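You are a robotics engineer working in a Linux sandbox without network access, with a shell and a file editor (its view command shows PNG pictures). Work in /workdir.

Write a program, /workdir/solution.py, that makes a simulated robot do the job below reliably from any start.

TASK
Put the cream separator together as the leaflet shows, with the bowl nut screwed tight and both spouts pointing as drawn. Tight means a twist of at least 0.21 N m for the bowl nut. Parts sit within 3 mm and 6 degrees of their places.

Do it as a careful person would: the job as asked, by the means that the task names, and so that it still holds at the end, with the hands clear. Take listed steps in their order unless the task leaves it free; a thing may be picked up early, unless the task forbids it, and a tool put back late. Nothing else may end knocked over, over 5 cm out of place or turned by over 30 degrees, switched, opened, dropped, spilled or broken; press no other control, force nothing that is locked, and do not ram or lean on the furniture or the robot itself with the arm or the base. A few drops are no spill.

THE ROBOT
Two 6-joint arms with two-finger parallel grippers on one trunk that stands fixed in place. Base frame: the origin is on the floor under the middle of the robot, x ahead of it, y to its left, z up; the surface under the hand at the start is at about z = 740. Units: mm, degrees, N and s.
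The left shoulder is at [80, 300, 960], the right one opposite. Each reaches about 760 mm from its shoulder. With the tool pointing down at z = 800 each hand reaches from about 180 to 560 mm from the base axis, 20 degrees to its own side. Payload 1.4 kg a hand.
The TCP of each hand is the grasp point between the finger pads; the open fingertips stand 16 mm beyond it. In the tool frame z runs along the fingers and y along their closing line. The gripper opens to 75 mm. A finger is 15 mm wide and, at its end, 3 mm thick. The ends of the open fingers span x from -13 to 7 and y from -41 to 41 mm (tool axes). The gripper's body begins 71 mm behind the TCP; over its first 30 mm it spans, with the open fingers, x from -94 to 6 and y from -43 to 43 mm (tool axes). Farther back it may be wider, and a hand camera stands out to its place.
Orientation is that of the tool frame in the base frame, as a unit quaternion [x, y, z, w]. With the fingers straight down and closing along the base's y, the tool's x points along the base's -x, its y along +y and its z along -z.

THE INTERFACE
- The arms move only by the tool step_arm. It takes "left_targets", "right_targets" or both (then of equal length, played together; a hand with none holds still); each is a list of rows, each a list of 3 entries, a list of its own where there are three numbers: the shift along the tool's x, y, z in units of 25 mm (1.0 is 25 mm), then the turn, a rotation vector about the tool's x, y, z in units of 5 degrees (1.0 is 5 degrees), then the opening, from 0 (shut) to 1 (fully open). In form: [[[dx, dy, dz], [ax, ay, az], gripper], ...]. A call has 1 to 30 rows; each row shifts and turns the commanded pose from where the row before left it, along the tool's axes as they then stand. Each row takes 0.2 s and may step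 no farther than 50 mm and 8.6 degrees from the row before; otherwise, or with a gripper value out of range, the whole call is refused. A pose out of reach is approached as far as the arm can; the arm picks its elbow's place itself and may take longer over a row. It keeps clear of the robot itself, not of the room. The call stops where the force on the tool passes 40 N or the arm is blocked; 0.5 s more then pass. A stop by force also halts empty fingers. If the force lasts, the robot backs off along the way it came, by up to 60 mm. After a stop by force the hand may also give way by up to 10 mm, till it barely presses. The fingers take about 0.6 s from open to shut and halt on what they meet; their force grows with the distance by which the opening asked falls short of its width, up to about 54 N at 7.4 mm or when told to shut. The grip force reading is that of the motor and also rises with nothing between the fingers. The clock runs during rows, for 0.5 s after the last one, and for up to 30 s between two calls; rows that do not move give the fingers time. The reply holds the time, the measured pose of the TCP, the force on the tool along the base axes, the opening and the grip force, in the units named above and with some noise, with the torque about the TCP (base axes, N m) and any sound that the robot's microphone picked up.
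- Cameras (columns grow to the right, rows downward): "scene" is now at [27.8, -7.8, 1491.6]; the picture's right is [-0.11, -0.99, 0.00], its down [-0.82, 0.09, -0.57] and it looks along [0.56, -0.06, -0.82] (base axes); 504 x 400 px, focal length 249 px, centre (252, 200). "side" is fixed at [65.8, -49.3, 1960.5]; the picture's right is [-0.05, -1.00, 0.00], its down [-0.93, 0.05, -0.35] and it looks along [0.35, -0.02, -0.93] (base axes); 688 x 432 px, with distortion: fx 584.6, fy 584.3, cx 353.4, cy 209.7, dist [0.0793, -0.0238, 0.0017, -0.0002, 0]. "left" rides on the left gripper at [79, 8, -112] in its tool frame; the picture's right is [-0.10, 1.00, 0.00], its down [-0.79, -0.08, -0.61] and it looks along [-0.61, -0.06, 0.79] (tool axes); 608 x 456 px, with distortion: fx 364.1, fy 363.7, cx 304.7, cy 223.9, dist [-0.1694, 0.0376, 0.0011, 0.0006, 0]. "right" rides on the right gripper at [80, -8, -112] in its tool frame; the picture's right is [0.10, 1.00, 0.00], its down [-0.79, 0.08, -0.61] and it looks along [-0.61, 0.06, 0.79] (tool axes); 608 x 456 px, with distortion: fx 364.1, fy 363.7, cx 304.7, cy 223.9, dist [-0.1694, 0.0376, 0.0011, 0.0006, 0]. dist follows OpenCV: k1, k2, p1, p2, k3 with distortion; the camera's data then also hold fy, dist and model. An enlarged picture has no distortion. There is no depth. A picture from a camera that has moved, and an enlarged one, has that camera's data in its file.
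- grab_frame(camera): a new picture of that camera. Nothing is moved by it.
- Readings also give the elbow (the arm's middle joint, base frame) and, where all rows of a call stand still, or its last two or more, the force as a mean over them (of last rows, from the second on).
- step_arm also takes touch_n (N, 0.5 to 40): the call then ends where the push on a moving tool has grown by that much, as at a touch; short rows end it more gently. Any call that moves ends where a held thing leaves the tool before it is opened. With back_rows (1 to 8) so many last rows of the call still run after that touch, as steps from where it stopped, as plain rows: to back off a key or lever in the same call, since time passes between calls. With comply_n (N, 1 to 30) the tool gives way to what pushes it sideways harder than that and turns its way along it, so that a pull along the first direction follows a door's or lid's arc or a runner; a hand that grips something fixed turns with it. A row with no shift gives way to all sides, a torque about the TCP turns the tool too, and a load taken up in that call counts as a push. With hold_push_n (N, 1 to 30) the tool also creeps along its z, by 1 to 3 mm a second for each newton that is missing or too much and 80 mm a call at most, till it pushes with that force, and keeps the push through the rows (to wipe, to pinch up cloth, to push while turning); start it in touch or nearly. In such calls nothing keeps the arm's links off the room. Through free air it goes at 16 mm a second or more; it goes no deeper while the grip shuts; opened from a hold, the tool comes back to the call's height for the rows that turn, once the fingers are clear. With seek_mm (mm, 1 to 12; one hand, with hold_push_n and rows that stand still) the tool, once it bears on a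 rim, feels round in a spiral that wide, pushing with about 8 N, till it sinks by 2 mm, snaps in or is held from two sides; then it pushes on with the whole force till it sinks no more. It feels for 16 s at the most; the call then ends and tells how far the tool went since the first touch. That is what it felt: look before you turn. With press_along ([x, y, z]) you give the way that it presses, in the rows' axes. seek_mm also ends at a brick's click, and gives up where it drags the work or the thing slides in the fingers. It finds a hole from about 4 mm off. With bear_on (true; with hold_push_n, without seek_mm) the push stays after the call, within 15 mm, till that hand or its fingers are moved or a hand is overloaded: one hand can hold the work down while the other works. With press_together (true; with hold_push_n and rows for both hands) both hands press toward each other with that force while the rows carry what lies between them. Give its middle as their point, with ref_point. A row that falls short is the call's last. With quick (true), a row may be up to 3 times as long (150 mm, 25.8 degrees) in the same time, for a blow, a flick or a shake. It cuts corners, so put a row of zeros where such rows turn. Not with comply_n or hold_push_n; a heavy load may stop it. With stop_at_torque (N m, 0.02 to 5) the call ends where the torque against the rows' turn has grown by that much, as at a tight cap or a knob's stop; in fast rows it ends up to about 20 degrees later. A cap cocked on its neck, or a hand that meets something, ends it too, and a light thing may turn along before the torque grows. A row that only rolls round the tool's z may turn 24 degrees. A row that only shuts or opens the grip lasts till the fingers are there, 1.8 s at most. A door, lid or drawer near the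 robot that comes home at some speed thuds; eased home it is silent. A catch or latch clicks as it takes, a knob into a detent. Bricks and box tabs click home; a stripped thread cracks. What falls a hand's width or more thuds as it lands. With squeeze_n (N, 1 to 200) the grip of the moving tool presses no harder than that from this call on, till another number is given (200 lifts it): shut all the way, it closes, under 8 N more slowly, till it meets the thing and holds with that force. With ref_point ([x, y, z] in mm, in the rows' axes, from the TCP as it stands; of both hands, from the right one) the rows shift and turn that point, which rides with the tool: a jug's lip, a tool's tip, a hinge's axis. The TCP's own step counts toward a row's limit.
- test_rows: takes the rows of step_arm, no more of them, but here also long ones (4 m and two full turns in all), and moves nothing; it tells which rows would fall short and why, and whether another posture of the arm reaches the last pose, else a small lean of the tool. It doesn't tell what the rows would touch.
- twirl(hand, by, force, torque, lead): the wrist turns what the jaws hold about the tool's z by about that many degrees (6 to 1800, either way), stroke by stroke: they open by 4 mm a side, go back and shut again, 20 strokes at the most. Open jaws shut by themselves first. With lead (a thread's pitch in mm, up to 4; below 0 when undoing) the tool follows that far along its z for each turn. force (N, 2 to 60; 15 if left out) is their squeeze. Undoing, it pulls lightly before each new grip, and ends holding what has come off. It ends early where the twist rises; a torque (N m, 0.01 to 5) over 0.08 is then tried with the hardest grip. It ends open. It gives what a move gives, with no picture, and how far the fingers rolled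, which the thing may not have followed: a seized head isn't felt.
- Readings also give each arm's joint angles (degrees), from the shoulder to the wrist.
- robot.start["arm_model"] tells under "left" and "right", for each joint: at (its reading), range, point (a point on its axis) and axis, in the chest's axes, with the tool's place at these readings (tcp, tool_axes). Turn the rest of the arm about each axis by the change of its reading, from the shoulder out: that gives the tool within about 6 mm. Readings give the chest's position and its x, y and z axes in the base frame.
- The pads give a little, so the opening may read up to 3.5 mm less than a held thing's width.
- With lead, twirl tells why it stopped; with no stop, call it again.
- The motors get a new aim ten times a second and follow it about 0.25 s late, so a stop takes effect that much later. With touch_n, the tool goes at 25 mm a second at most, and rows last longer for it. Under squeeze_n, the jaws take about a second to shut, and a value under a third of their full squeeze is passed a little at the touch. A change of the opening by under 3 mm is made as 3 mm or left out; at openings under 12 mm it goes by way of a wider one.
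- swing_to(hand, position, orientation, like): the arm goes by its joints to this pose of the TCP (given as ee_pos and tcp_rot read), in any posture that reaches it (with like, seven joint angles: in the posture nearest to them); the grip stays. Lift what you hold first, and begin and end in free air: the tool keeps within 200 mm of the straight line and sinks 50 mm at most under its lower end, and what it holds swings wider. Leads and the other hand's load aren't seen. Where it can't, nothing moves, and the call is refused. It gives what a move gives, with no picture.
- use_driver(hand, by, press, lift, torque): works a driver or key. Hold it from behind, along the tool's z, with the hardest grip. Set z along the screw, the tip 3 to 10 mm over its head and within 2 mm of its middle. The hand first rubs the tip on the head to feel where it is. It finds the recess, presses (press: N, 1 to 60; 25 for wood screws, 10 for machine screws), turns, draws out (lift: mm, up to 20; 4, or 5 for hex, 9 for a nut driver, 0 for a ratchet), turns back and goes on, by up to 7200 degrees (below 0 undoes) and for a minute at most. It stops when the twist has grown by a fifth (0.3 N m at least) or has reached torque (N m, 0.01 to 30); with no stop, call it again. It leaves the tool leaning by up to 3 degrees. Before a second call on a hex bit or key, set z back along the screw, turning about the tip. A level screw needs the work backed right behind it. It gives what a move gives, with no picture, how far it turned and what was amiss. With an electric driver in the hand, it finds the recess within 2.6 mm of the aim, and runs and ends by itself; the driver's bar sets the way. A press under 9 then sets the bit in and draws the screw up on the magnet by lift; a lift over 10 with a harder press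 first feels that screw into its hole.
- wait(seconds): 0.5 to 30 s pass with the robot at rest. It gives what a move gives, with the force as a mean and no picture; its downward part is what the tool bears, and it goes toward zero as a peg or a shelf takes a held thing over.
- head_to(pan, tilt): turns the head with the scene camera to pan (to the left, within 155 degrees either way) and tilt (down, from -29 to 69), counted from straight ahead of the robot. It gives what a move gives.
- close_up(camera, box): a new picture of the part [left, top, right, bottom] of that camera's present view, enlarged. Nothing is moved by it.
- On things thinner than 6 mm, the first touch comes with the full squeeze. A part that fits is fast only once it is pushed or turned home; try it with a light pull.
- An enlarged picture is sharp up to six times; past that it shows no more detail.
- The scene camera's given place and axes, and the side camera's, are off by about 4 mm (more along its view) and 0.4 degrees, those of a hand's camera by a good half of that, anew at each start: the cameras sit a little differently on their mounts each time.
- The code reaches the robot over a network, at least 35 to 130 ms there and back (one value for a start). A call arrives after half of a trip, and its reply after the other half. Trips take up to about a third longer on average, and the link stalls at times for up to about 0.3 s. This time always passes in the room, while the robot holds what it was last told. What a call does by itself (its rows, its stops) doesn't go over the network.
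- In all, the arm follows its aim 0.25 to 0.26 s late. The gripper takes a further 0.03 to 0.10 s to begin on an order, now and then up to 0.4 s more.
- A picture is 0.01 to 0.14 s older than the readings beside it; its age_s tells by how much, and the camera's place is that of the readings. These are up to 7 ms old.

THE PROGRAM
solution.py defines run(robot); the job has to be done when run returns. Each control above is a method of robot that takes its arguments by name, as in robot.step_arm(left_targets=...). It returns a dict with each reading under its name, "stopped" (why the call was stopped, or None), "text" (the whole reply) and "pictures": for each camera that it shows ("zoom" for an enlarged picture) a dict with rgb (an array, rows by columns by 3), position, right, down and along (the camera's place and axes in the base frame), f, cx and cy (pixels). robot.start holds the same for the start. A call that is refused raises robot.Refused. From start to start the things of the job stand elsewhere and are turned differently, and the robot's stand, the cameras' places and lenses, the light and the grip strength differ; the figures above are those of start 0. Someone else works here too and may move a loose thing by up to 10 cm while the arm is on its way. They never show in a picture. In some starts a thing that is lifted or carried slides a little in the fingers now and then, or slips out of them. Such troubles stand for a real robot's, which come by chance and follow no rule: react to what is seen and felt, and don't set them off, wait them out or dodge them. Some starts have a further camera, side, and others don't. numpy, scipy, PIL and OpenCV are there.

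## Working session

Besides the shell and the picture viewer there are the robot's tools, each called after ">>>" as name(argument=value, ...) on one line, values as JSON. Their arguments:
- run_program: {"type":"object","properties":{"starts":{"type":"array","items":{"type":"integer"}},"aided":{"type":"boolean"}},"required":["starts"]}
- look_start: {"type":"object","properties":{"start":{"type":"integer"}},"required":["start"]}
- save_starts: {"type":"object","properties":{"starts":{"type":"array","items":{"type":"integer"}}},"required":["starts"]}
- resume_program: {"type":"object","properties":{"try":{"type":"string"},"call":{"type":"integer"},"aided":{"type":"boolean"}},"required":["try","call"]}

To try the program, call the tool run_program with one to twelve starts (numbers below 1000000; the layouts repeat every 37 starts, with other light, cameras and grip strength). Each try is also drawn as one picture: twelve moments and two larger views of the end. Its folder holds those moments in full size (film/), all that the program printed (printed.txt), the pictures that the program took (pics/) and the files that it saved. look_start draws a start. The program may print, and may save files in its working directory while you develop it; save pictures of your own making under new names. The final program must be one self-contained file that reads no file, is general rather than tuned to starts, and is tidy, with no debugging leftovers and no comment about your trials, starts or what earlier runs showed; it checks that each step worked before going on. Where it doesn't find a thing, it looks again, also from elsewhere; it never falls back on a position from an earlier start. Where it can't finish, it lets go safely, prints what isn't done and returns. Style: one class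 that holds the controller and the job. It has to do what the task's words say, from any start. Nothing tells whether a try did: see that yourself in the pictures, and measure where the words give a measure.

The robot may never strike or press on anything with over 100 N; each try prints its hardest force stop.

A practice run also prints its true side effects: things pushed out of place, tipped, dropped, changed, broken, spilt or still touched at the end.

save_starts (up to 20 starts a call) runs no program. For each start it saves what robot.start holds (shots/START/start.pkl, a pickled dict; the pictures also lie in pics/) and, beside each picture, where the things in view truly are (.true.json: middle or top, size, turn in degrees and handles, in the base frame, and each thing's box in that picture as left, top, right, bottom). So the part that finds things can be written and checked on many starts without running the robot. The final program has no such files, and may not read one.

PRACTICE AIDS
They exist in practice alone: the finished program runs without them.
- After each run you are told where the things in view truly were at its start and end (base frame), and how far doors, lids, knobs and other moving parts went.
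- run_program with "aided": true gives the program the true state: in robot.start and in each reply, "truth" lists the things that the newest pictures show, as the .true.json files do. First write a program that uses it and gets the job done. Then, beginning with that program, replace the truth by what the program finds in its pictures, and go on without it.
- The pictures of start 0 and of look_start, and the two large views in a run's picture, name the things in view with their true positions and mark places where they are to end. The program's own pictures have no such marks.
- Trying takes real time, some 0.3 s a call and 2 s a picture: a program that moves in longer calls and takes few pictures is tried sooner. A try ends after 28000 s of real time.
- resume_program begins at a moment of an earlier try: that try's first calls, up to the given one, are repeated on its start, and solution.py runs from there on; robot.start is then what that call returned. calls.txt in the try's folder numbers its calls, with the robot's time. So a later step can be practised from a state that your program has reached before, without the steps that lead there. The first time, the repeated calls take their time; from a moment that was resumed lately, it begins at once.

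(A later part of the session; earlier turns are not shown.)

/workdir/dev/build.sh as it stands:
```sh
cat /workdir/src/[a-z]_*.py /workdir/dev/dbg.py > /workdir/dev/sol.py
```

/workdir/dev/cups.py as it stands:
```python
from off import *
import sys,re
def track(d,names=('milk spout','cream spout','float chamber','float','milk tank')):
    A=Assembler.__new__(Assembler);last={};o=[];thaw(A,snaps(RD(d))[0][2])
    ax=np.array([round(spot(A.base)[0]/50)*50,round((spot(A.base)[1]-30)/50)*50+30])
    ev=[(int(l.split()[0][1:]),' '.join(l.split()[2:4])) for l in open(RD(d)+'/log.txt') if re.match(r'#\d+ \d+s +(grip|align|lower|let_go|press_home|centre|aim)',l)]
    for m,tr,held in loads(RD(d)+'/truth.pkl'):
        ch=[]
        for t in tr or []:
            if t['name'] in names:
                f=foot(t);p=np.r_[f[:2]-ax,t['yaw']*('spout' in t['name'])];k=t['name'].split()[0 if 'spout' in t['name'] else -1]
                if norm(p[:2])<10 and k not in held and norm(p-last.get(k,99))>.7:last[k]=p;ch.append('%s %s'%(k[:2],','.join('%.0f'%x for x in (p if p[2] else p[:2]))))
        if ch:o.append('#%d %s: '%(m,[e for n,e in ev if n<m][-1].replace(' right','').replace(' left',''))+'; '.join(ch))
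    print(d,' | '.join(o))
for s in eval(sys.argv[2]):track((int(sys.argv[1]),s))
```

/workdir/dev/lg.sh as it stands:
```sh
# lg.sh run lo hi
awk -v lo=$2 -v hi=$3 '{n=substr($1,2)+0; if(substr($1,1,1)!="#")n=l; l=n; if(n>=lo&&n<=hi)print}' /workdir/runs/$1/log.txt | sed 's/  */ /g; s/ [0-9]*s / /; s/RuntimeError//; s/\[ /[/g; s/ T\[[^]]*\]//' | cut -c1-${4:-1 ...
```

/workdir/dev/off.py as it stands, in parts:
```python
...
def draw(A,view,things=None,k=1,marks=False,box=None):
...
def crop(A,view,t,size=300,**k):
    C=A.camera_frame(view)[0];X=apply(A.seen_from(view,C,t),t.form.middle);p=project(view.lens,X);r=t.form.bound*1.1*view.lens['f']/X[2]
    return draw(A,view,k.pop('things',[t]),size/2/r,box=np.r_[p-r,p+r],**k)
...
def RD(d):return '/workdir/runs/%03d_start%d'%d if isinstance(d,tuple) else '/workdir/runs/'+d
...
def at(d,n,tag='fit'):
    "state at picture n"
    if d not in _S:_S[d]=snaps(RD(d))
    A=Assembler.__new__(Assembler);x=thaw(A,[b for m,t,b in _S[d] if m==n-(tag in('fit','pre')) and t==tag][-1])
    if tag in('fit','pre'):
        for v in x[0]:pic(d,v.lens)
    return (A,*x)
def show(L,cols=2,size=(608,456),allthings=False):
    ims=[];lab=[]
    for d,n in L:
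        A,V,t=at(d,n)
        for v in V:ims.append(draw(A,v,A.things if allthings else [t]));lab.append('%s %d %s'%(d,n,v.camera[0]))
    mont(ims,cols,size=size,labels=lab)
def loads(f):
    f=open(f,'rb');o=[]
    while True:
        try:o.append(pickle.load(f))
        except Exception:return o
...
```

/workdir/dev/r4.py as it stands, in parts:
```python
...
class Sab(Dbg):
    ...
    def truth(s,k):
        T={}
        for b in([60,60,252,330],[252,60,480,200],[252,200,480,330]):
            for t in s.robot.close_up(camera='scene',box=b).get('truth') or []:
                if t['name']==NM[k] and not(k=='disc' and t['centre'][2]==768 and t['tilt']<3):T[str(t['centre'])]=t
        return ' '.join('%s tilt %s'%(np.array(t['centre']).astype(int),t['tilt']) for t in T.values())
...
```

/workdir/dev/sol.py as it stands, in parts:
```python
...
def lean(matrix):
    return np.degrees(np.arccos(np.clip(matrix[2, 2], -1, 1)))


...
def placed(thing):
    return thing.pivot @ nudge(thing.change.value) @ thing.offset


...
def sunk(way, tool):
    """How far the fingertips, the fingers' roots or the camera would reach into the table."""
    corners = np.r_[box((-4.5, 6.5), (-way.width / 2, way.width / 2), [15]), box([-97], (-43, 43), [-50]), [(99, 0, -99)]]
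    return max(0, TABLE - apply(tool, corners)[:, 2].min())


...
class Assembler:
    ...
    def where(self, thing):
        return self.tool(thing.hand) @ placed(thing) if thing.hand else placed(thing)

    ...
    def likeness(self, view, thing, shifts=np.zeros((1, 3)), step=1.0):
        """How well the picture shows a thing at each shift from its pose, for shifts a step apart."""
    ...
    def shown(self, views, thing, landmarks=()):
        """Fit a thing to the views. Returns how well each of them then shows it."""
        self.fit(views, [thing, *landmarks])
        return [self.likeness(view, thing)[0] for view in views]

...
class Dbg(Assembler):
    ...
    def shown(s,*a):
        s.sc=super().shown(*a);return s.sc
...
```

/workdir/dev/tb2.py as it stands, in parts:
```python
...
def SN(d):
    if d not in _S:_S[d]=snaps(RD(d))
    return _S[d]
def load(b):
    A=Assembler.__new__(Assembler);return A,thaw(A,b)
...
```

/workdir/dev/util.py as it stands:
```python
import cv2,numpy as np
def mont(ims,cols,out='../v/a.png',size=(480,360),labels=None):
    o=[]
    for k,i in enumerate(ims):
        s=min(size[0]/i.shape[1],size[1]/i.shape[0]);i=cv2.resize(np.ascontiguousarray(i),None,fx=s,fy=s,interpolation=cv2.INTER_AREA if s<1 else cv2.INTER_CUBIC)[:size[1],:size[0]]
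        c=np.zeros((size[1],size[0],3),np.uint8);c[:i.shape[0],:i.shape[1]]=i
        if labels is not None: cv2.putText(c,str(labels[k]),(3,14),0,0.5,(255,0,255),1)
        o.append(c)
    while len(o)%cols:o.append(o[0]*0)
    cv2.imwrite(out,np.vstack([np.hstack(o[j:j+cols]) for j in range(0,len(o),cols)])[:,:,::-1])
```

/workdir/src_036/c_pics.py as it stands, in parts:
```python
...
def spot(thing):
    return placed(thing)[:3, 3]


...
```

```bash
cd /workdir/dev; sh lg.sh 038_start82 143 240 190 | grep -v " stack " | awk '!/tumble/ || $4>0.3' | head -90; python - <<'E'
from tb2 import *
last=None
for m,tr,h in loads(RD((38,82))+'/truth.pkl'):
    if 150<m<260:
        x=[(t['name'][:6],t['centre'],t['foot_top_z']) for t in tr or [] if t['name']=='distributor cone' or t['name']=='cone disc' and (abs(t['centre'][2]-768)>1)]
        if x and x!=last:print(m,x);last=x
E
```

```text
#143 see ring pic144 0.49 0.72 [0.5 0.7 110.6] lean [-0.1 -0.9]
#143 accept ring -> True
#143 install cone
#143 plan cone -> r t25 s0 h-30 y50 c0.6
#143 grip cone r t25 s0 h-30 y50 c0.6
#145 see cone pic146 0.64 [-21.8 -423.6 0.1] lean [0. -0.] d [1.2 0.9 0.1] 0
#148 settle 2 [-0.7 0.8 0.8] [0. 0.1 0.1]
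#150 settle 1 [-0.1 0.2 0.4] [0.2 0.2 -0.1]
#152 work_fingers right 0 25 -> 20.10
#154 see cone pic155 0.58 [-23.4 -421. 22.5] lean [1. -0.6] d [1.4 0.1 1.4] 0
#154 put_on cone r t25 s0 h-30 y50 c0.6
#155 TEXT ['heard: thud']
#155 !! put_on ('stopped in row 11 (right hand): the held thing left the tool; the commanded pose is now the measured one')
#155 recover cone
#156 work_fingers right 45 -> 44.70
#157 search cone
#159 work_fingers right 14.00 -> 13.80
#161 see cone pic162 0.08 0.08 [3.5 -0.1 146.4] lean [0.6 0.4]
#170 tumble pic163 0.64 [569.3 -552.4 756.6] lean 111 dir -13 cpu 5
#170 tumble pic163 0.45 [546.2 -543.3 762.6] lean 155 dir -76 cpu 5
#170 tumble pic163 0.41 [560.6 -565.6 755.3] lean 119 dir -74 cpu 4
#170 tumble pic163 0.51 [543. -552.3 760. ] lean 139 dir -97 cpu 4
#170 inspect pic163 cone
#174 tumble pic175 0.70 [570.6 -553.7 754.1] lean 111 dir -13 cpu 8
#174 plan cone -> r t155 s0 h0 y102 c63.9 relay [441.5 186.4 762.7] lean 113
#174 grip cone r t155 s0 h0 y102 c63.9 relay [441.5 186.4 762.7] lean 113
#176 see cone pic177 0.84 [50.2 -433.9 22.9] lean [52.4 -11.2] d [0.6 0.4 0.1] 1
#178 settle 1 [-0.1 1.2 -0.4] [0.2 0.2 -0.1]
#184 settle 5 [-1.8 0.8 -2.3] [0.2 0.6 0.1]
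#186 work_fingers right 0 25 -> 43.80
#186 !! grip ('the fingers missed it')
#186 recover cone
#187 work_fingers right 45 -> 44.70
#188 plan cone -> r t155 s0 h0 y103 c65.3 relay [441.5 186.4 762.7] lean 113
#188 grip cone r t155 s0 h0 y103 c65.3 relay [441.5 186.4 762.7] lean 113
#190 see cone pic191 0.00 [50.4 -434.1 22.9] lean [52.4 -11.1] d [0.2 -0.2 0.1] 0
#190 !! grip ('it is not where it was expected')
#190 recover cone
#191 work_fingers right 45 -> 44.70
#192 search cone
#195 work_fingers right 14.00 -> 43.70
#204 inspect pic197 cone
#227 inspect pic228 cone
#228 tumble pic228 0.34 [724.9 -720.6 758.8] lean 12 dir -96 cpu 2
#232 inspect pic233 cone
#233 TEXT ['heard: thud, thud, thud, thud']
#233 !! inspect ('stopped in row 1 (right hand): the held thing left the tool; the commanded pose is now the measured one')
#233 recover cone
#234 work_fingers left 45 -> 44.90
#235 search cone
#237 work_fingers left 14.00 -> 13.90
154 [('distri', [475.0, -543.0, 780.0], [760.0, 801.0])]
160 [('distri', [566.0, -559.0, 756.0], [717.0, 794.0])]
190 [('distri', [531.0, -559.0, 825.0], [786.0, 864.0])]
248 [('distri', [-122.0, -490.0, 19.0], [0.0, 39.0]), ('cone d', [-30.0, -292.0, 5.0], [0.0, 10.0])]
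```

```bash
cd /workdir/dev; sed -n 20,80p off.py; ls ../runs/038_start82/pics | sed -n 60,90p | tr '\n' ' '
```

```text
        if not m:continue
        P=project(view.lens,apply(A.seen_from(view,C,m.thing),m.points))
        for i,p in enumerate(P):cv2.circle(im,tuple((((p-o+.5)*k-.5)*16).astype(int).tolist()),14,(0,255,0) if not hasattr(m,'hits') or m.hits[i] else (255,0,255),-1,cv2.LINE_AA,4)
    return im
def crop(A,view,t,size=300,**k):
    C=A.camera_frame(view)[0];X=apply(A.seen_from(view,C,t),t.form.middle);p=project(view.lens,X);r=t.form.bound*1.1*view.lens['f']/X[2]
    return draw(A,view,k.pop('things',[t]),size/2/r,box=np.r_[p-r,p+r],**k)
def fingers(A):return [g for h in HANDS for g in A.arms[h].grip[:2]]
def poserr(A,s):
    P=[(spot(t)[:2],min((foot(x)[:2] for x in TRUTH[s%37] if NAMES[x['name']]==t.kind),key=lambda x:norm(x-spot(t)[:2]))) for t in A.things if t.kind in [NAMES[x['name']] for x in TRUTH[0]]]
    a,b=(np.array(P)@[1,1j]).T;k=np.polyfit(b-450,a-b,1);r=a-b-np.polyval(k,b-450)
    return 'shift %.1f %.1f scale %.2f%% rot %.2f rms %.2f max %.2f'%(k[1].real,k[1].imag,100*k[0].real,57.3*k[0].imag,abs(r).std()+abs(r).mean()*0+np.sqrt((abs(r)**2).mean())*0,abs(r).max())
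_S={}
def RD(d):return '/workdir/runs/%03d_start%d'%d if isinstance(d,tuple) else '/workdir/runs/'+d
_J={}
def pic(d,l):
    import json
    if d not in _J:_J[d]=[(f,json.load(open(f))) for f in sorted(glob.glob(RD(d)+'/pics/*.json')) if 'true' not in f]
    if l.get('n'):
        calls=[int(x.split()[0]) for x in open(RD(d)+'/calls.txt') if x.split()[-1] in('close_up','grab_frame')]
        F=sorted(_J[d],key=lambda x:int(os.path.basename(x[0]).split('_')[0]));k=calls.index(l['n']-1)-len(calls) if l['n']-1 in calls else -1e9
        if -k<=len(F) and abs(F[k][1]['cx']-l['cx'])+norm(np.array(F[k][1]['position'])-l['position'])<1:l['rgb']=cv2.imread(F[k][0][:-4]+'png')[:,:,::-1].copy();return
        print('pic?',d,l['n'])
    e,f=min((abs(j['f']-l['f'])+abs(j['cx']-l['cx'])+abs(j['cy']-l['cy'])+norm(np.array(j['position'])-l['position']),f) for f,j in _J[d])
    assert e<1,e
    l['rgb']=cv2.imread(f[:-4]+'png')[:,:,::-1].copy()
def at(d,n,tag='fit'):
    "state at picture n"
    if d not in _S:_S[d]=snaps(RD(d))
    A=Assembler.__new__(Assembler);x=thaw(A,[b for m,t,b in _S[d] if m==n-(tag in('fit','pre')) and t==tag][-1])
    if tag in('fit','pre'):
        for v in x[0]:pic(d,v.lens)
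    return (A,*x)
def show(L,cols=2,size=(608,456),allthings=False):
    ims=[];lab=[]
    for d,n in L:
        A,V,t=at(d,n)
        for v in V:ims.append(draw(A,v,A.things if allthings else [t]));lab.append('%s %d %s'%(d,n,v.camera[0]))
    mont(ims,cols,size=size,labels=lab)
def loads(f):
    f=open(f,'rb');o=[]
    while True:
        try:o.append(pickle.load(f))
        except Exception:return o
def sends(d,lo=0,hi=1e9,pr=True):
    f=open(RD(d)+'/send.pkl','rb');o=[]
    while True:
        try:o.append(pickle.load(f))
        except Exception:break
    g=lambda v,k=1:' '.join('%.*f'%(k,x) for x in v)
    for n,ins,h,c0,a0,pl,path,a1,F,T,op,held in o:
        if pr and lo<=n<=hi:print(n,ins[:3],len(path),'dc',g(path[-1]-c0),'| res',g(path[-1]-a1),'| p',g(apply(forward(h,a1),(2,0,10))),'| F',g(F,0))
    return o
def tru(v,name):return [(t['centre'],t['foot_top_z']) for t in v.lens['truth'] if t['name']==name]
063_right.png 066_right.json 066_right.png 068_right.json 068_right.png 071_right.json 071_right.png 073_right.json 073_right.png 076_right.json 076_right.png 078_right.json 078_right.png 081_right.json 081_right.png 085_zoom.json 085_zoom.png 098_zoom.json 098_zoom.png 100_zoom.json 100_zoom.png 101_zoom.json 101_zoom.png 124_zoom.json 124_zoom.png 125_zoom.json 125_zoom.png 128_zoom.json 128_zoom.png 138_zoom.json 138_zoom.png 
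```

```bash
cd /workdir/dev; python - <<'E'
from tb2 import *
show([((38,82),177),((38,82),191)])
A,V,t=at((38,82),177);print(placed(t),lean(placed(t)),t.way.height,t.way.opening)
p=A.tried;print(len(p))
A,V,t=at((38,82),191);p=A.tried[-1];T=placed(t)@p.tool;print(T,sunk(t.way,T));print(p.tool)
E
grep -n "def mont" -A14 util.py | grep imwrite
```

```text
[[  -0.23    0.34    0.91  553.65]
 [   0.48    0.85   -0.19 -549.36]
 [  -0.85    0.4    -0.35  762.87]
 [   0.      0.      0.      1.  ]] 110.7608220644103 20 45
1
[[  -0.65    0.28    0.7   566.5 ]
 [   0.34    0.94   -0.05 -553.02]
 [  -0.68    0.21   -0.71  761.49]
 [   0.      0.      0.      1.  ]] 0
[[ 0.89  0.21  0.41 -3.3 ]
 [-0.19  0.98 -0.09  0.72]
 [-0.42  0.    0.91 12.75]
 [ 0.    0.    0.    1.  ]]
10-    cv2.imwrite(out,np.vstack([np.hstack(o[j:j+cols]) for j in range(0,len(o),cols)])[:,:,::-1])
```

View /workdir/v/a.png

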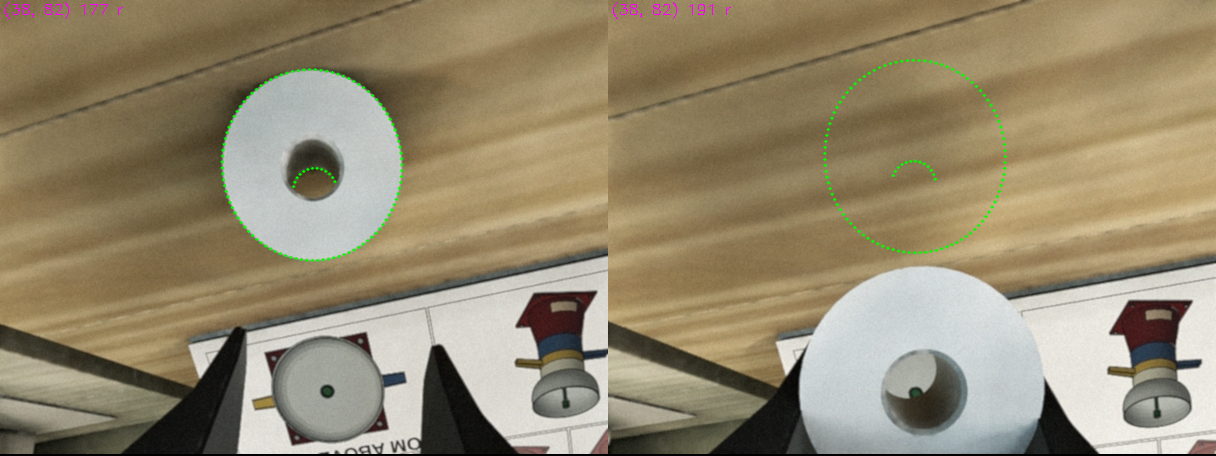

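```bash
cd /workdir/dev; sh lg.sh 038_start78 1020 1180 170 | grep -v " at \|work_fing\|settle" | awk '!/tumble/ || $4>0.3' | head -90; python cups.py 38 "[78]" | tr '|' '\n' | tail -22
```

```text
#1024 stack [-0.3 -0.2 -0.1] [0.2 -0.6 -0.1] mi [-0.6 -0.6] -0.5 cr [0.2 -0.7] 0.7 ch [0. -0.9]
#1024 see float pic1025 0.26 0.68 0.63 [1. -1.7 193.9] lean [-0.4 0.8]
#1024 accept float -> True
#1024 install tank
#1024 plan tank -> l t40 s-1 h-20 y-50 c1.3
#1024 grip tank l t40 s-1 h-20 y-50 c1.3
#1028 see tank pic1029 0.01 [75.6 334.2 -0.1] lean [0. -0.] d [-1.1 -0.1 -0.1] 0
#1028 !! grip ('it is not where it was expected')
#1028 recover tank
#1030 search tank
#1041 tumble pic1034 0.58 [524.1 260.4 782.7] lean 1 dir 7 cpu 4
#1041 tumble pic1034 0.32 [212.7 347.5 837.7] lean 102 dir 180 cpu 4
#1041 tumble pic1034 0.36 [541.3 269.8 832.3] lean 82 dir -152 cpu 3
#1041 inspect pic1034 tank
#1045 tumble pic1046 0.61 [527. 261. 780.] lean 1 dir 91 cpu 9
#1045 plan tank -> l t40 s-1 h-20 y-52 c1.3
#1045 grip tank l t40 s-1 h-20 y-52 c1.3
#1047 see tank pic1048 0.52 [127.1 331.1 -0.1] lean [0. -0.] d [1.5 -0.4 -0.1] 0
#1055 see tank pic1056 0.39 [113.3 330.2 11.7] lean [2.7 0.8] d [2.3 -1.7 -1.2] 1
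#1055 put_on tank l t40 s-1 h-20 y-52 c1.3
#1056 align tank l t40 s-1 h-20 y-52 c1.3 260
#1059 stack [0. -0. -0.] [-1.1 1. 0.6] mi [-0.4 -0.7] -0.4 cr [-0.1 -1.3] 0.3 ch [0.7 -0.6] fl [1. -1.3]
#1059 see tank pic1060 0.26 0.10 0.00 [-20.1 40.2 292.2] lean [11.4 -30.6] d [-13.5 35.9 22.8] 34
#1066 stack [0.2 0.4 -0.2] [-0.2 0.2 0.2] mi [0.5 0.1] -1.3 cr [-0.3 -1.5] 0.4 ch [0.9 -0.8] fl [0.5 -2. ]
#1066 see tank pic1067 0.18 0.11 0.30 [5.1 -6.8 246.9] lean [-4.2 8.5] d [4.5 -7.4 -11.9] 10
#1072 stack [-0.1 -0.1 0.1] [-0.1 0. -0.1] mi [0.3 -0.8] -0.5 cr [0.3 -1.8] 0.3 ch [1. -0.8] fl [1.2 -1. ]
#1072 see tank pic1073 0.53 0.27 0.44 [6.3 -26.8 240.2] lean [-3.2 16. ] d [6. -26.8 -19.5] 17
#1075 align tank l t40 s-1 h-20 y-52 c1.3 234
#1079 stack [-0.4 -1.2 0.7] [0.1 -0.1 -0.2] mi [0.2 -1.1] -1.2 cr [0.4 -2. ] 0.5 ch [1.2 -0.5] fl [1.1 -1.2]
#1079 see tank pic1080 0.54 0.39 0.00 [1. -3.6 233. ] lean [0.1 -0.2] d [1.1 -3.9 -1.7] 5
#1080 lower tank [402.4 -71.1 960. ]
#1085 lower -> True
#1087 let_go tank
#1093 stack [0.1 -0.4 0.4] [0.1 -0. 0.1] mi [0.7 -1. ] -0.4 cr [0.6 -1.3] 0.3 ch [0.8 -1.6] fl [0.1 -0.6]
#1093 see tank pic1094 0.57 0.50 0.42 [0.2 -0.5 218.8] lean [0.2 0.1]
#1093 accept tank -> True
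#1093 install plug
#1093 plan plug -> r t35 s0 h-70 y100 c3.0
#1093 grip plug r t35 s0 h-70 y100 c3.0
#1097 see plug pic1098 0.68 [-148.7 -297.4 16.1] lean [-0. -0.] d [-1.4 -0.3 0.1] 0
#1104 see plug pic1105 0.63 [-147.4 -296.2 42.6] lean [0.6 -1.6] d [-0.1 1. -1. ] 2
#1104 put_on plug r t35 s0 h-70 y100 c3.0
#1105 align plug r t35 s0 h-70 y100 c3.0 260
#1108 stack [0.1 -0. 0.3] [-0.2 0.4 0. ] mi [-0.1 -0.5] -0.3 cr [-0.2 -0.6] 0.1 ch [-0.2 0.5] fl [0.1 -0.6] ta [-0.7 0.1]
#1108 see plug pic1109 0.39 0.55 0.50 [-2.5 -0.9 270.1] lean [0.4 -0.6] d [-1.2 0.1 0.5] 1
#1111 align plug r t35 s0 h-70 y100 c3.0 255
#1114 stack [0.1 0.1 -0. ] [-0.2 0.5 0.1] mi [-0.1 -0.6] -0.5 cr [-0.3 -0.9] 0.1 ch [-0. 0.5] fl [0.1 -0.6] ta [-0.7 -0.1]
#1114 see plug pic1115 0.38 0.54 0.50 [-1.9 0.5 260.2] lean [-0.3 0.1] d [-0.6 0.1 0.1] 0
#1116 lower plug [400.8 -70.9 980.1]
#1122 lower -> True
#1122 press_home plug 24
#1124 push [-1.2 -1.3 240.7] lean [-0.5 -0.2] F[-1.3 -0.3 9.6] o16.4
#1125 push [-2.7 -2.9 229.2] lean [0.8 0.7] F[0.3 0. 14.5] o16.4
#1126 push [-4.7 -4.2 228.1] lean [1.1 1. ] F[0.3 -1. 18.5] o16.4
#1127 push [-5.8 -5.9 222.1] lean [1.9 1.6] F[0.2 -0.5 22.5] o16.8
#1128 push [-3.1 -2.9 228.5] lean [1. 0.8] F[-0.5 -0.7 10.7] o16.8
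#1129 push [-1.6 -0.9 229.9] lean [0.5 0.2] F[1.3 -0.8 2.1] o16.8
#1129 centre plug
#1133 tank [-1.3 -1. 220. ] lean [0. 0.]
#1133 stack [-0.1 -0.1 0.1] [0.5 -0.9 -0.1] mi [0.3 -0.6] -0.7 cr [-0.4 -0.8] 0.4 ch [-0.1 0.1] fl [0.1 -0.6] ta [-1.3 -1. ]
#1142 tank [-0.6 0.8 220.7] lean [-0.2 -0.2]
#1142 stack [0.1 0.1 -0. ] [0.1 1. 0.4] mi [-0. -1.1] -0.5 cr [-0.1 -0.6] 0.4 ch [0. 0.1] fl [0.1 -0.6] ta [-0.6 0.8]
#1151 tank [-0.6 1.3 220.4] lean [-0.1 -0.2]
#1151 stack [0.2 0.1 -0. ] [-0.3 0.4 -0.1] mi [-0.1 -0.9] -0.4 cr [0. -0.2] 0.6 ch [0.1 1.1] fl [0.1 -0.6] ta [-0.6 1.3]
#1160 tank [-0.6 0.7 220.2] lean [-0.2 -0.1]
#1160 stack [0.1 0.1 -0.1] [0.2 -0.1 0.2] mi [-0. -0.9] -0.5 cr [-0.1 -0.1] 0.6 ch [0.1 1.1] fl [0.1 -0.6] ta [-0.6 0.7]
#1160 let_go plug
#1166 stack [-0. -0. -0.1] [0.4 -0.8 -0.1] mi [-0.1 -0.8] -0.5 cr [-0.2 0. ] 0.5 ch [-0.1 1.5] fl [0.1 -0.6] ta [-1.5 0.7]
#1166 see plug pic1167 0.37 0.65 0.62 [-1.3 -0.1 230.4] lean [-0.4 -0.3]
#1166 accept plug -> True
#1171 tank [-1.1 -0.4 220.2] lean [0.5 0.3]
#1171 stack [0.3 -0. 0.2] [-1. 1. 0.5] mi [0.3 -1.3] -0.5 cr [0.4 -0.6] 0.7 ch [0.7 1. ] fl [0.1 -0.6] ta [-1.1 -0.4] pl [-1.1 -1. ]
#1174 tank [-1.1 -0.5 220.2] lean [0.4 0.3]
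#1174 stack [-0. -0.1 0.1] [-0.1 0. -0. ] mi [0.3 -1.3] -0.4 cr [0.4 -0.7] 0.4 ch [0.6 0.6] fl [0.1 -0.6] ta [-1.1 -0.5] pl [-1. -1.1]
#1174 aim cream
#1174 !! aim ('a pose is out of reach')
#1174 Traceback (most recent call last):
 File "solution.py", line 2038, in run
 A.clear_hands();A.snap('parked');A.check_spouts();print('fitted',len(A.stack)-1)
 ~~~~~~~~~~~~~~^^
 File "solution.py", line 1718, in check_spouts
 self.aim(spout)
 ~~~~~~~~^^^^^^^
 File "solution.py", line 2012, in f
 try:r=getattr(Assembler,name)(s,*a,**k);return r
 ~~~~~~~~~~~~~~~~~~~~~~~^^^^^^^^^^
 File "solution.py", line 1701, in aim
 self.reach(hand, poses(tilt)[0], 40)
 ~~~~~~~~~~^^^^^^^^^^^^^^^^^^^^^^^^^^
 File "solution.py", line 1454, in reach
(38, 78) #848 let_go milk: mi -1,0,75 
 #887 let_go milk: mi -1,0,89 
 #937 let_go cream: mi 0,0,90; cr -0,-0,11 
 #973 let_go chamber: ch 0,-1 
 #1022 let_go float: fl 1,-1 
 #1064 align tank: mi -1,-1,89; cr 1,-1,11; ch 1,-2; fl 3,-4 
 #1091 let_go tank: ch 1,-1; fl 2,-3 
 #1140 centre plug: ch 1,0; fl 2,-2 
 #1149 centre plug: cr 1,-0,11; fl 2,-1
```

```bash
cd /workdir/dev; sh lg.sh 038_start78 800 940 170 | grep -v " at \|work_fing\|settle" | awk '!/tumble/ || $4>0.3' | head -60; python - <<'E'
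from tb2 import *
last=None
for m,tr,h in loads(RD((38,78))+'/truth.pkl'):
    if m<940:
        x=[(t['centre'],t['yaw']) for t in tr or [] if t['name']=='cream spout']
        if x and x!=last:print(m,x);last=x
E
```

```text
#800 sweep right 28.87 -> 0.07 F[-0.6 -0.3 0.1] o48.3
#802 accept nut -> True
#802 install milk
#802 plan milk -> r t50 s-1 h-10 y90 c4.4
#802 grip milk r t50 s-1 h-10 y90 c4.4
#804 see milk pic805 0.58 [197.9 126.3 0.4] lean [0. -0.] d [-0.6 -0. 0.4] 0 amiss 84.8
#815 see milk pic816 0.52 [187.3 120.4 8.6] lean [3.8 0.8] d [1.8 0.5 5.1] 5 amiss 80.2
#815 put_on milk r t50 s-1 h-10 y90 c4.4
#817 align milk r t50 s-1 h-10 y90 c4.4 192
#820 stack [0. -0.2 0.2] [-0.3 -1.3 -0.9]
#820 see milk pic821 0.47 0.50 0.48 [-10.4 -3.5 198.3] lean [1.5 0.9] d [0.1 -0.6 -0.2] 1 amiss 0.1
#826 stack [0. -0. 0.1] [0.1 0.5 0.4]
#826 see milk pic827 0.49 0.50 0.49 [0.2 0.3 192.9] lean [-0.4 -0.1] d [-0.1 -0.2 0.1] 0 amiss 0.4
#826 align milk r t50 s-1 h-10 y90 c4.4 119
#830 stack [0.2 0.2 -0.1] [0.4 -1.1 -0. ]
#830 see milk pic831 0.47 0.47 0.49 [0.5 -0.8 120.3] lean [-0.6 -0.7] d [-0.2 1. -0.2] 1 amiss -0.0
#835 lower milk [401.4 -70.9 845. ]
#842 lower -> True
#844 let_go milk
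#850 stack [-0.3 -0.2 0.1] [-0.4 1.3 0.3]
#850 see milk pic851 0.47 0.66 0.51 [-0.6 -0.4 105. ] lean [-0.1 0.3] amiss 9.0
#850 accept milk -> False
#850 plan milk -> r t25 s1 h30 y90 c1.3
#850 grip milk r t25 s1 h30 y90 c1.3
#854 stack [0.2 0.1 -0. ] [-0.5 -0.1 -0.2]
#854 see milk pic855 0.62 0.71 0.53 [-0.6 -0.8 104.4] lean [0.2 0.3] amiss 14.2
#867 see milk pic868 0.74 [-5.1 -4.7 119.9] lean [2.1 1.6] d [0.5 0.8 0.4] 0 amiss 14.1
#867 put_on milk r t25 s1 h30 y90 c1.3
#867 align milk r t25 s1 h30 y90 c1.3 119
#870 stack [-0.2 -0.1 -0.1] [-0.6 -1.1 -0.1]
#870 see milk pic871 0.62 0.70 0.59 [-5.7 -5.7 119.9] lean [2.1 1.7] d [-0. 0. 0.1] 1 amiss 14.8
#876 stack [-0.1 -0.1 0.1] [0.6 0. 0.2]
#876 see milk pic877 0.58 0.73 0.54 [-0. -0.7 118.7] lean [-0.1 0.2] d [-0.3 -0.1 0.1] 0 amiss -0.1
#876 lower milk [401.4 -70.9 845. ]
#882 lower -> True
#883 let_go milk
#889 stack [0.4 0.1 0.1] [0.3 0.5 -0. ]
#889 see milk pic890 0.61 0.71 0.60 [-0.3 -1.1 104.4] lean [-0.1 0.4] amiss 0.1
#889 accept milk -> True
#889 install cream
#889 plan cream -> l t25 s1 h-80 y-90 c4.0
#889 grip cream l t25 s1 h-80 y-90 c4.0
#893 see cream pic894 0.42 [-190.5 401.9 -0.2] lean [0. -0.] d [1.8 1.9 -0.2] 0 amiss 67.3
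#904 see cream pic905 0.35 [-189. 402. 21.7] lean [-1. -0.4] d [0.9 -0.4 -2.2] 1 amiss 67.0
#904 put_on cream l t25 s1 h-80 y-90 c4.0
#905 align cream l t25 s1 h-80 y-90 c4.0 192
#908 stack [1.4 0.4 0.4] [-0.9 1.3 1. ] mi [-0. -0.4] -0.2
#908 see cream pic909 0.38 0.36 0.34 [-0.2 2.2 203. ] lean [0.7 0.8] d [-0.2 -2. -0.5] 2 amiss 0.8
#913 align cream l t25 s1 h-80 y-90 c4.0 171
#917 stack [-0.2 1. -0.2] [-0. -0. -0.2] mi [-0.4 -0.2] -0.3
#917 see cream pic918 0.50 0.36 0.35 [-0.1 1.1 170.4] lean [-0.4 -0.5] d [-0. -0.1 -0.2] 0 amiss -0.8
#923 lower cream [401.1 -71. 897. ]
#930 lower -> True
#933 let_go cream
#939 stack [0.7 -0.9 1.2] [0.1 -0. -0. ] mi [-0.6 -0.6] -0.2
#939 see cream pic940 0.43 0.36 0.37 [-0.4 -1. 156.6] lean [0.1 0.1] amiss -0.5
#939 accept cream -> True
#939 install chamber
#939 plan chamber -> r t25 s1 h50 y-10 c0.3
#939 grip chamber r t25 s1 h50 y-10 c0.3
67 [([224.0, 304.0, 757.0], -57.0)]
904 [([226.0, 304.0, 780.0], -57.0)]
906 [([433.0, -61.0, 960.0], 11.0)]
915 [([432.0, -62.0, 928.0], 12.0)]
937 [([432.0, -64.0, 914.0], 11.0)]
```

```bash
cd /workdir/dev; cat ../src/f_find.py; sed -n 40,60p ../src/b_shapes.py; python - <<'E'
from tb2 import *
d=(38,78)
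A,_=load([b for n,t,b in SN(d) if t=='install'][0]);A.first_view.lens['rgb']=cv2.imread(RD(d)+'/first.png')[...,::-1].copy()
t=[x for x in A.things if x.kind=='cream'][0];a=crop(A,A.first_view,t,456)
A,V,t=at(d,894);b=draw(A,V[0],[t])
A,V,t=at(d,940)
mont([a,b]+[draw(A,v,[t]) for v in V],3,size=(500,375))
E
```

```text
    # -------------------------------------------------------------- finding

    def sightings(self, view, kind, cells, reach=60):
        """Upright things of a kind within a reach of the given spots, as (likeness, thing), the best first."""
        step = 2.5 + SHAPES[kind].radius / 40
        shifts = grid(steps(reach, step), steps(reach, step), [0])
        scores = np.concatenate([self.likeness(view, body(kind, pose(cell)), shifts, step) for cell in cells])
        spots = np.concatenate([cell + shifts for cell in cells])
        for other in self.things:
            if other.kind in PARTS + ("base",) and not other.hand:
                scores[norm((spots - spot(other))[:, :2], axis=1) < other.form.radius + SHAPES[kind].radius - 8] = 0
        found = []
        while len(found) < PARTS.count(kind) + 3 and scores.max() > 0.06:
            thing = body(kind, pose(spots[scores.argmax()]), (0, 0, 8 * (kind in POINTED), 15, 15, 0))
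            scores[norm(spots - spot(thing), axis=1) < 12] = 0
            if kind in POINTED:
                self.find_heading(view, thing)
            self.fit([view], [thing], [thing.change], 4)
            found.append((self.likeness(view, thing)[0], thing))
        return sorted(found, key=lambda entry: -entry[0])

    def find_heading(self, view, thing):
        places = [pose(spot(thing), angle * UP) for angle in steps(POINTED[thing.kind], 2)]
        self.believe(thing, max(places, key=lambda place: self.likeness(view, body(thing.kind, place), step=3)[0]))

    def cells(self, kind):
        """Spots that cover the table around the base, at the height where a kind of part is kept."""
        return apply(placed(self.base), grid(range(-180, 301, 120), range(-540, 541, 120), [PERCH.get(kind, 0)]))

    def missing(self):
        return [kind for kind in SEARCH_ORDER if sum(thing.kind == kind for thing in self.things) < PARTS.count(kind)]

    def find_parts(self, view):
        for kind in self.missing():
            for score, thing in self.sightings(view, kind, self.cells(kind)):
                if score > 0.27 and kind in self.missing() and all(norm(spot(other) - spot(thing)) > 20 for other in self.loose()):
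                    self.things.append(thing)

    def loose(self):
        return [thing for thing in without(self.things, *self.stack) if thing.kind in PARTS and not thing.hand]

    def find_holders(self, view):
        """The rack under the discs and the rest under the ring."""
        spots = {kind: np.array([spot(thing) * (1, 1, 0) + TABLE * UP for thing in self.loose() if thing.kind == kind])
                 for kind in ("plug", "disc", "ring")}
        if len(spots["plug"]) and len(spots["disc"]):
            racks = [pose(spots["plug"][0], angle * UP) for angle in steps(90, 0.5)]
            rack = min(racks, key=lambda rack: norm(apply(rack, PEGS) - spots["disc"][:, None], axis=2).min(1).clip(0, 10).sum())
            self.things.append(body("rack", rack))
        for centre in spots["ring"]:
            rest = body("rest", pose(centre), (0, 0, 8, 2, 2, 0))
            self.find_heading(view, rest)
            self.things.append(rest)

    def survey(self):
        """Find the base and the parts, and calibrate the cameras and arms on them."""
        for hand in HANDS:
            self.park(hand)
        for pan in (0, 15, -15):
            self.robot.head_to(pan=pan, tilt=58)
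            view = self.table_view()
            found = self.sightings(view, "base", grid(range(300, 700, 120), range(-360, 361, 120), [TABLE]))
            if found and found[0][0] > 0.2:
                break
        else:
            raise Trouble("the base is not to be seen")
        self.base = found[0][1]
        self.things, self.stack = [self.base], [self.base]
        self.first_view = view
        self.find_parts(view)
        self.calibrate(view)
        locate(self.base, placed(self.base))
        self.find_holders(view)
        self.first_parts = [body(thing.kind, placed(thing)) for thing in self.loose()]

    # -------------------------------------------------------------- calibrating

    def lookouts(self, hand, targets, count):
        """Postures, as unlike as can be, from which the hand's camera sees the targets; the first sees the first one."""
        options = []
        for target, turn, roll, tilt, distance in product(targets, (0, -50, 50), (0, -35, 35), (20, 35, 5), (190, 140)):
            tool = slanted(target, bearing(target - SHOULDER[hand]) + turn, tilt) @ pose(turn=roll * UP)
            tool = tool @ pose((0.4 * distance - 35, 0, -distance))
            angles = self.solve(hand, tool)
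            if angles is not None and room(angles) > 2 and abs(angles[2]) < 56 and tool[2, 3] > TABLE + 150:
                options.append(angles)
        options = np.array([angles for angles in options if self.clearance(hand, [angles], SPAN) >= 40])
        chosen = list(options[:1])
        while 0 < len(chosen) < count:
            chosen.append(options[norm((options[:, None] - chosen) / (2, 1, 1, 1, 1, 2), axis=2).min(1).argmax()])
        return chosen[:1] + sorted(chosen[1:], key=lambda angles: -abs(angles[0] - PARK[hand][0]))

    def register(self, view, groups, free, reach, earlier=()):
        """Bring a view roughly into line by seeking each group of things up to a reach from where it should appear."""
        camera, step = self.camera_frame(view)[0], min(3, reach / 9)
        shifts = grid(steps(reach, step), steps(reach, step), [0]) @ camera[:3, :3].T
        view.marks = []
        for group in groups:
            group = [thing for thing in group if reach > 40 or self.edges_of(view, camera, thing, 40)]
            scores = sum((self.likeness(view, thing, shifts, 1.3 * step) for thing in group), np.zeros(len(shifts)))
            if scores.max() > 0.1:
                view.marks += self.match(view, group, step, shifts[scores.argmax()])
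        for width in np.geomspace(reach, 0.7 * step, 8):
            self.refine([view, *earlier], free, width)

    def calibrate(self, table_view):
        """Fit the errors of the joints and the cameras, together with the places of the things."""
        views, free = [table_view], [self.scene_error] + [thing.change for thing in self.things]
        self.fit(views, self.things, free, 2)
        for hand, arm in self.arms.items():
            arm.opening = SPAN
            own, errors = [], [arm.zero, arm.sag, arm.root, arm.mount]
            for angles in self.lookouts(hand, [spot(thing) + thing.form.height / 2 * UP for thing in self.things], 11) + [PARK[hand]]:
                with suppress(Trouble):
                    self.travel(hand, angles)
                view = self.wide_view(hand)
                errors.append(arm.slack)
                if not own:
                    self.register(view, [[self.base]], errors[:1], 100)
                self.register(view, [[thing] for thing in self.things], errors, 36, own)
                self.fit([view], self.things + arm.grip[:2], errors, 4, own)
                own.append(view)
            views, free = views + own, free + errors
        for reach in (3, 1.5):
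            self.fit(views, self.things + [part for arm in self.arms.values() for part in arm.grip[:2]], free, reach)
                  radius=profile[:, 0].max(initial=0), height=corners[:, 2].max())


def cup(colour, height, inside, **extras):
    """One of the parts that stack on the base's rim."""
    wall = [(47.8, 0), (49.6, 0), (52, 3.1), (52, 6.5), (56, 6.5), (56, height), (54.2, height), (52.4, height - 2.1)]
    return shape(colour, wall + inside + [(47.8, 0)], smooth=(0, 6), **extras)


def spout(colour, height, inside, root, tip):
    """A cup with a channel along x, given by the height of its underside at its root and tip."""
    def along(y, z):
        return np.r_[box([55], y, root + np.array(z)), box([122.3], y, tip + np.array(z))]

    lines = [along([side * y], [z]) for side in (1, -1) for y, z in ((9, 0), (9, 16), (6.8, 16))]
    lines += [box([122.3], [9 * side], (tip, tip + 16)) for side in (1, -1)]
    blocks = [along((-8.9, 8.9), (0.1, 2)), along((6.9, 8.9), (0.1, 15.9)), along((-6.9, -8.9), (0.1, 15.9))]
    patches = [np.linspace(*along([side * y], [z]), 8)[1:] for side in (1, -1) for y, z in ((9.2, 8), (6.6, 9), (2, 2.3))]
    return cup(colour, height, inside, lines=lines, blocks=blocks, patches=patches)
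```

View /workdir/v/a.png

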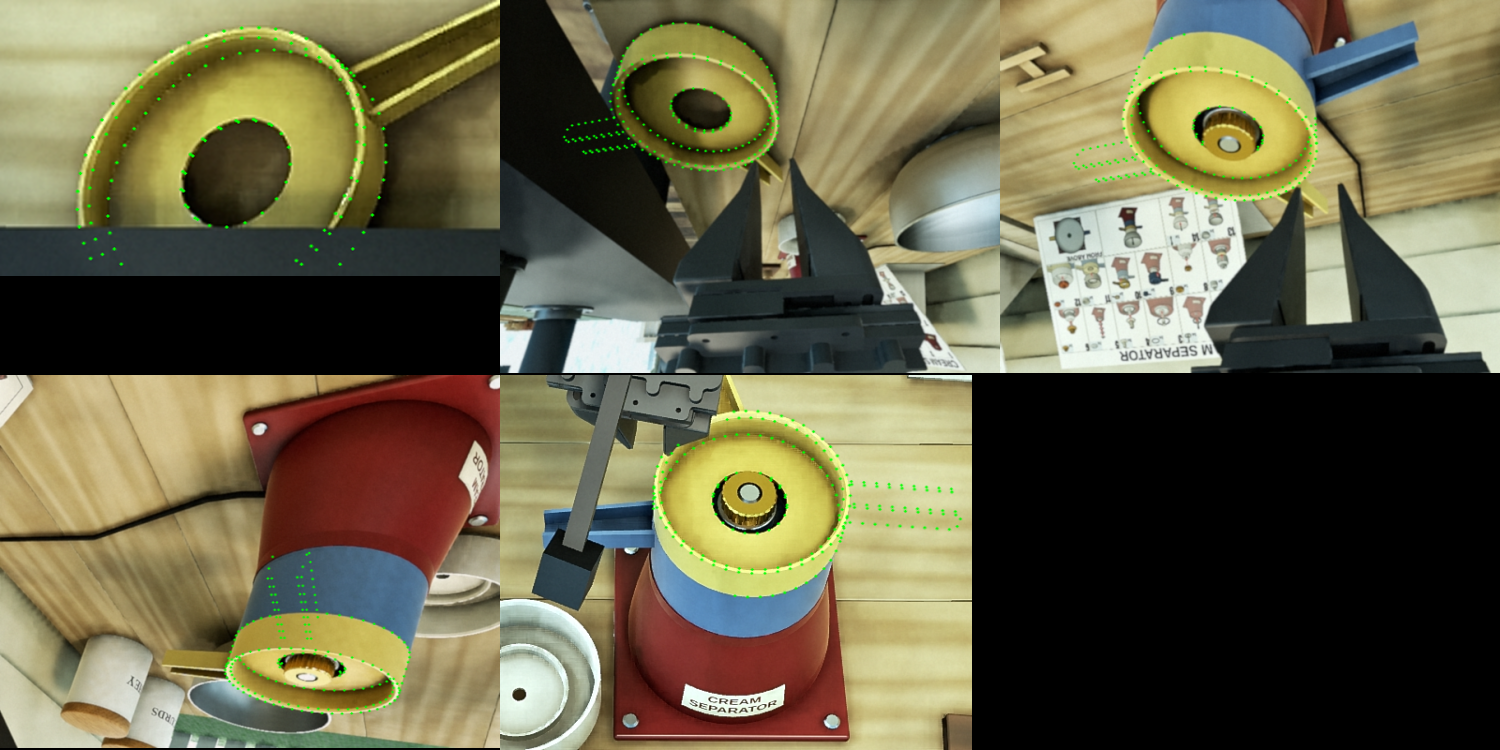

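```bash
cd /workdir/dev; python - <<'E'
from tb2 import *
d=(38,78)
A,V,t,a,k=at(d,1060,'pre');I=[draw(A,v,[t]) for v in V];print([A.likeness(v,t)[0] for v in V])
print(A.shown(V,t,a[-1]),A.where(t)[:3,3]-spot(A.base))
mont(I+[draw(A,v,[t]) for v in V],3,size=(500,375))
E
grep -n "def colour_field" -B22 -A25 ../src/c_pics.py
```

```text
[np.float32(0.06836059), np.float32(-0.10640082), np.float64(0.0)]
[np.float32(0.087739736), np.float32(-0.06825591), np.float64(0.0)] [ -8.44   8.99 269.31]
82-    pixels = pixels.astype(np.float32, copy=False)
83-    return np.concatenate([cv2.remap(image, pixels[i:i + 30000], None, cv2.INTER_LINEAR) for i in range(0, len(pixels), 30000)])
84-
85-
86-def tones(rgb, floor=60):
87-    """Logarithmic brightness, redness and yellowness; the floor damps the grain of dark pixels."""
88-    logs = cv2.GaussianBlur(rgb + np.float32(floor), (0, 0), 0.7)
89-    return cv2.transform(np.log(logs, out=logs), np.array([[1 / 3, 1 / 3, 1 / 3], [1, -1, 0], [0.5, 0.5, -1]]))
90-
91-
92-def edge_field(rgb, blur):
93-    """Edge strength and direction, as a vector at twice the edge's angle."""
94-    field, power = np.zeros((*rgb.shape[:2], 2), np.float32), 0.12**2
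95-    for channel in cv2.split(tones(rgb)):
96-        gx, gy = (cv2.Sobel(channel, -1, *order, scale=0.25) for order in ((1, 0), (0, 1)))
97-        field[..., 0] += gx * gx - gy * gy
98-        field[..., 1] += 2 * gx * gy
99-        power += gx * gx + gy * gy
100-    field *= float(np.hypot(1, 0.7 * blur)) / power[..., None]
101-    return cv2.GaussianBlur(field, (0, 0), blur)
102-
103-
104:def colour_field(rgb, colour, wood, near):
105-    """How well each pixel fits a colour. Near by, exposure and shading vary more."""
106-    middle, spread = np.array(COLOURS[colour])
107-    spread *= (2, 1.25, 1.25) if near else 1
108-    excess = cv2.transform(tones(rgb, 12), np.c_[np.diag(1 / spread), -(middle + wood) / spread])
109-    return 1 / (1 + np.einsum("ijk,ijk->ij", excess, excess) ** 3)
110-
111-
112-def find_edges(image, pixels, normals, reach):
113-    """The offsets and strengths of the four strongest edges along each normal."""
114-    line = np.arange(-reach - 2, reach + 3)
115-    spots = pixels[:, None] + line[:, None] * normals[:, None]
116-    limit = np.array(image.shape[1::-1]) - 1
117-    strip = np.array([sample(image, np.clip(spots + k * normals[:, None, ::-1] * (1, -1), 0, limit)) for k in range(-2, 3)])
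118-    mean = strip.mean(0)
119-    slope = norm(mean[:, 2:] - mean[:, :-2], axis=2)
120-    crossing = norm(strip[3] - strip[1], axis=2)[:, 2:-2]
121-    before, here, after = slope[:, :-2], slope[:, 1:-1], slope[:, 2:]
122-    peak = (here > before) & (here >= after) & (here > 0.035) & (crossing < 0.6 * here + 0.02)
123-    offset = line[2:-2] + peak * 0.5 * (before - after) / np.minimum(before - 2 * here + after, -1e-9)
124-    best = np.argsort(-here * peak, axis=1)[:, :4]
125-    return np.take_along_axis(offset, best, 1), np.take_along_axis(here * peak, best, 1)
```

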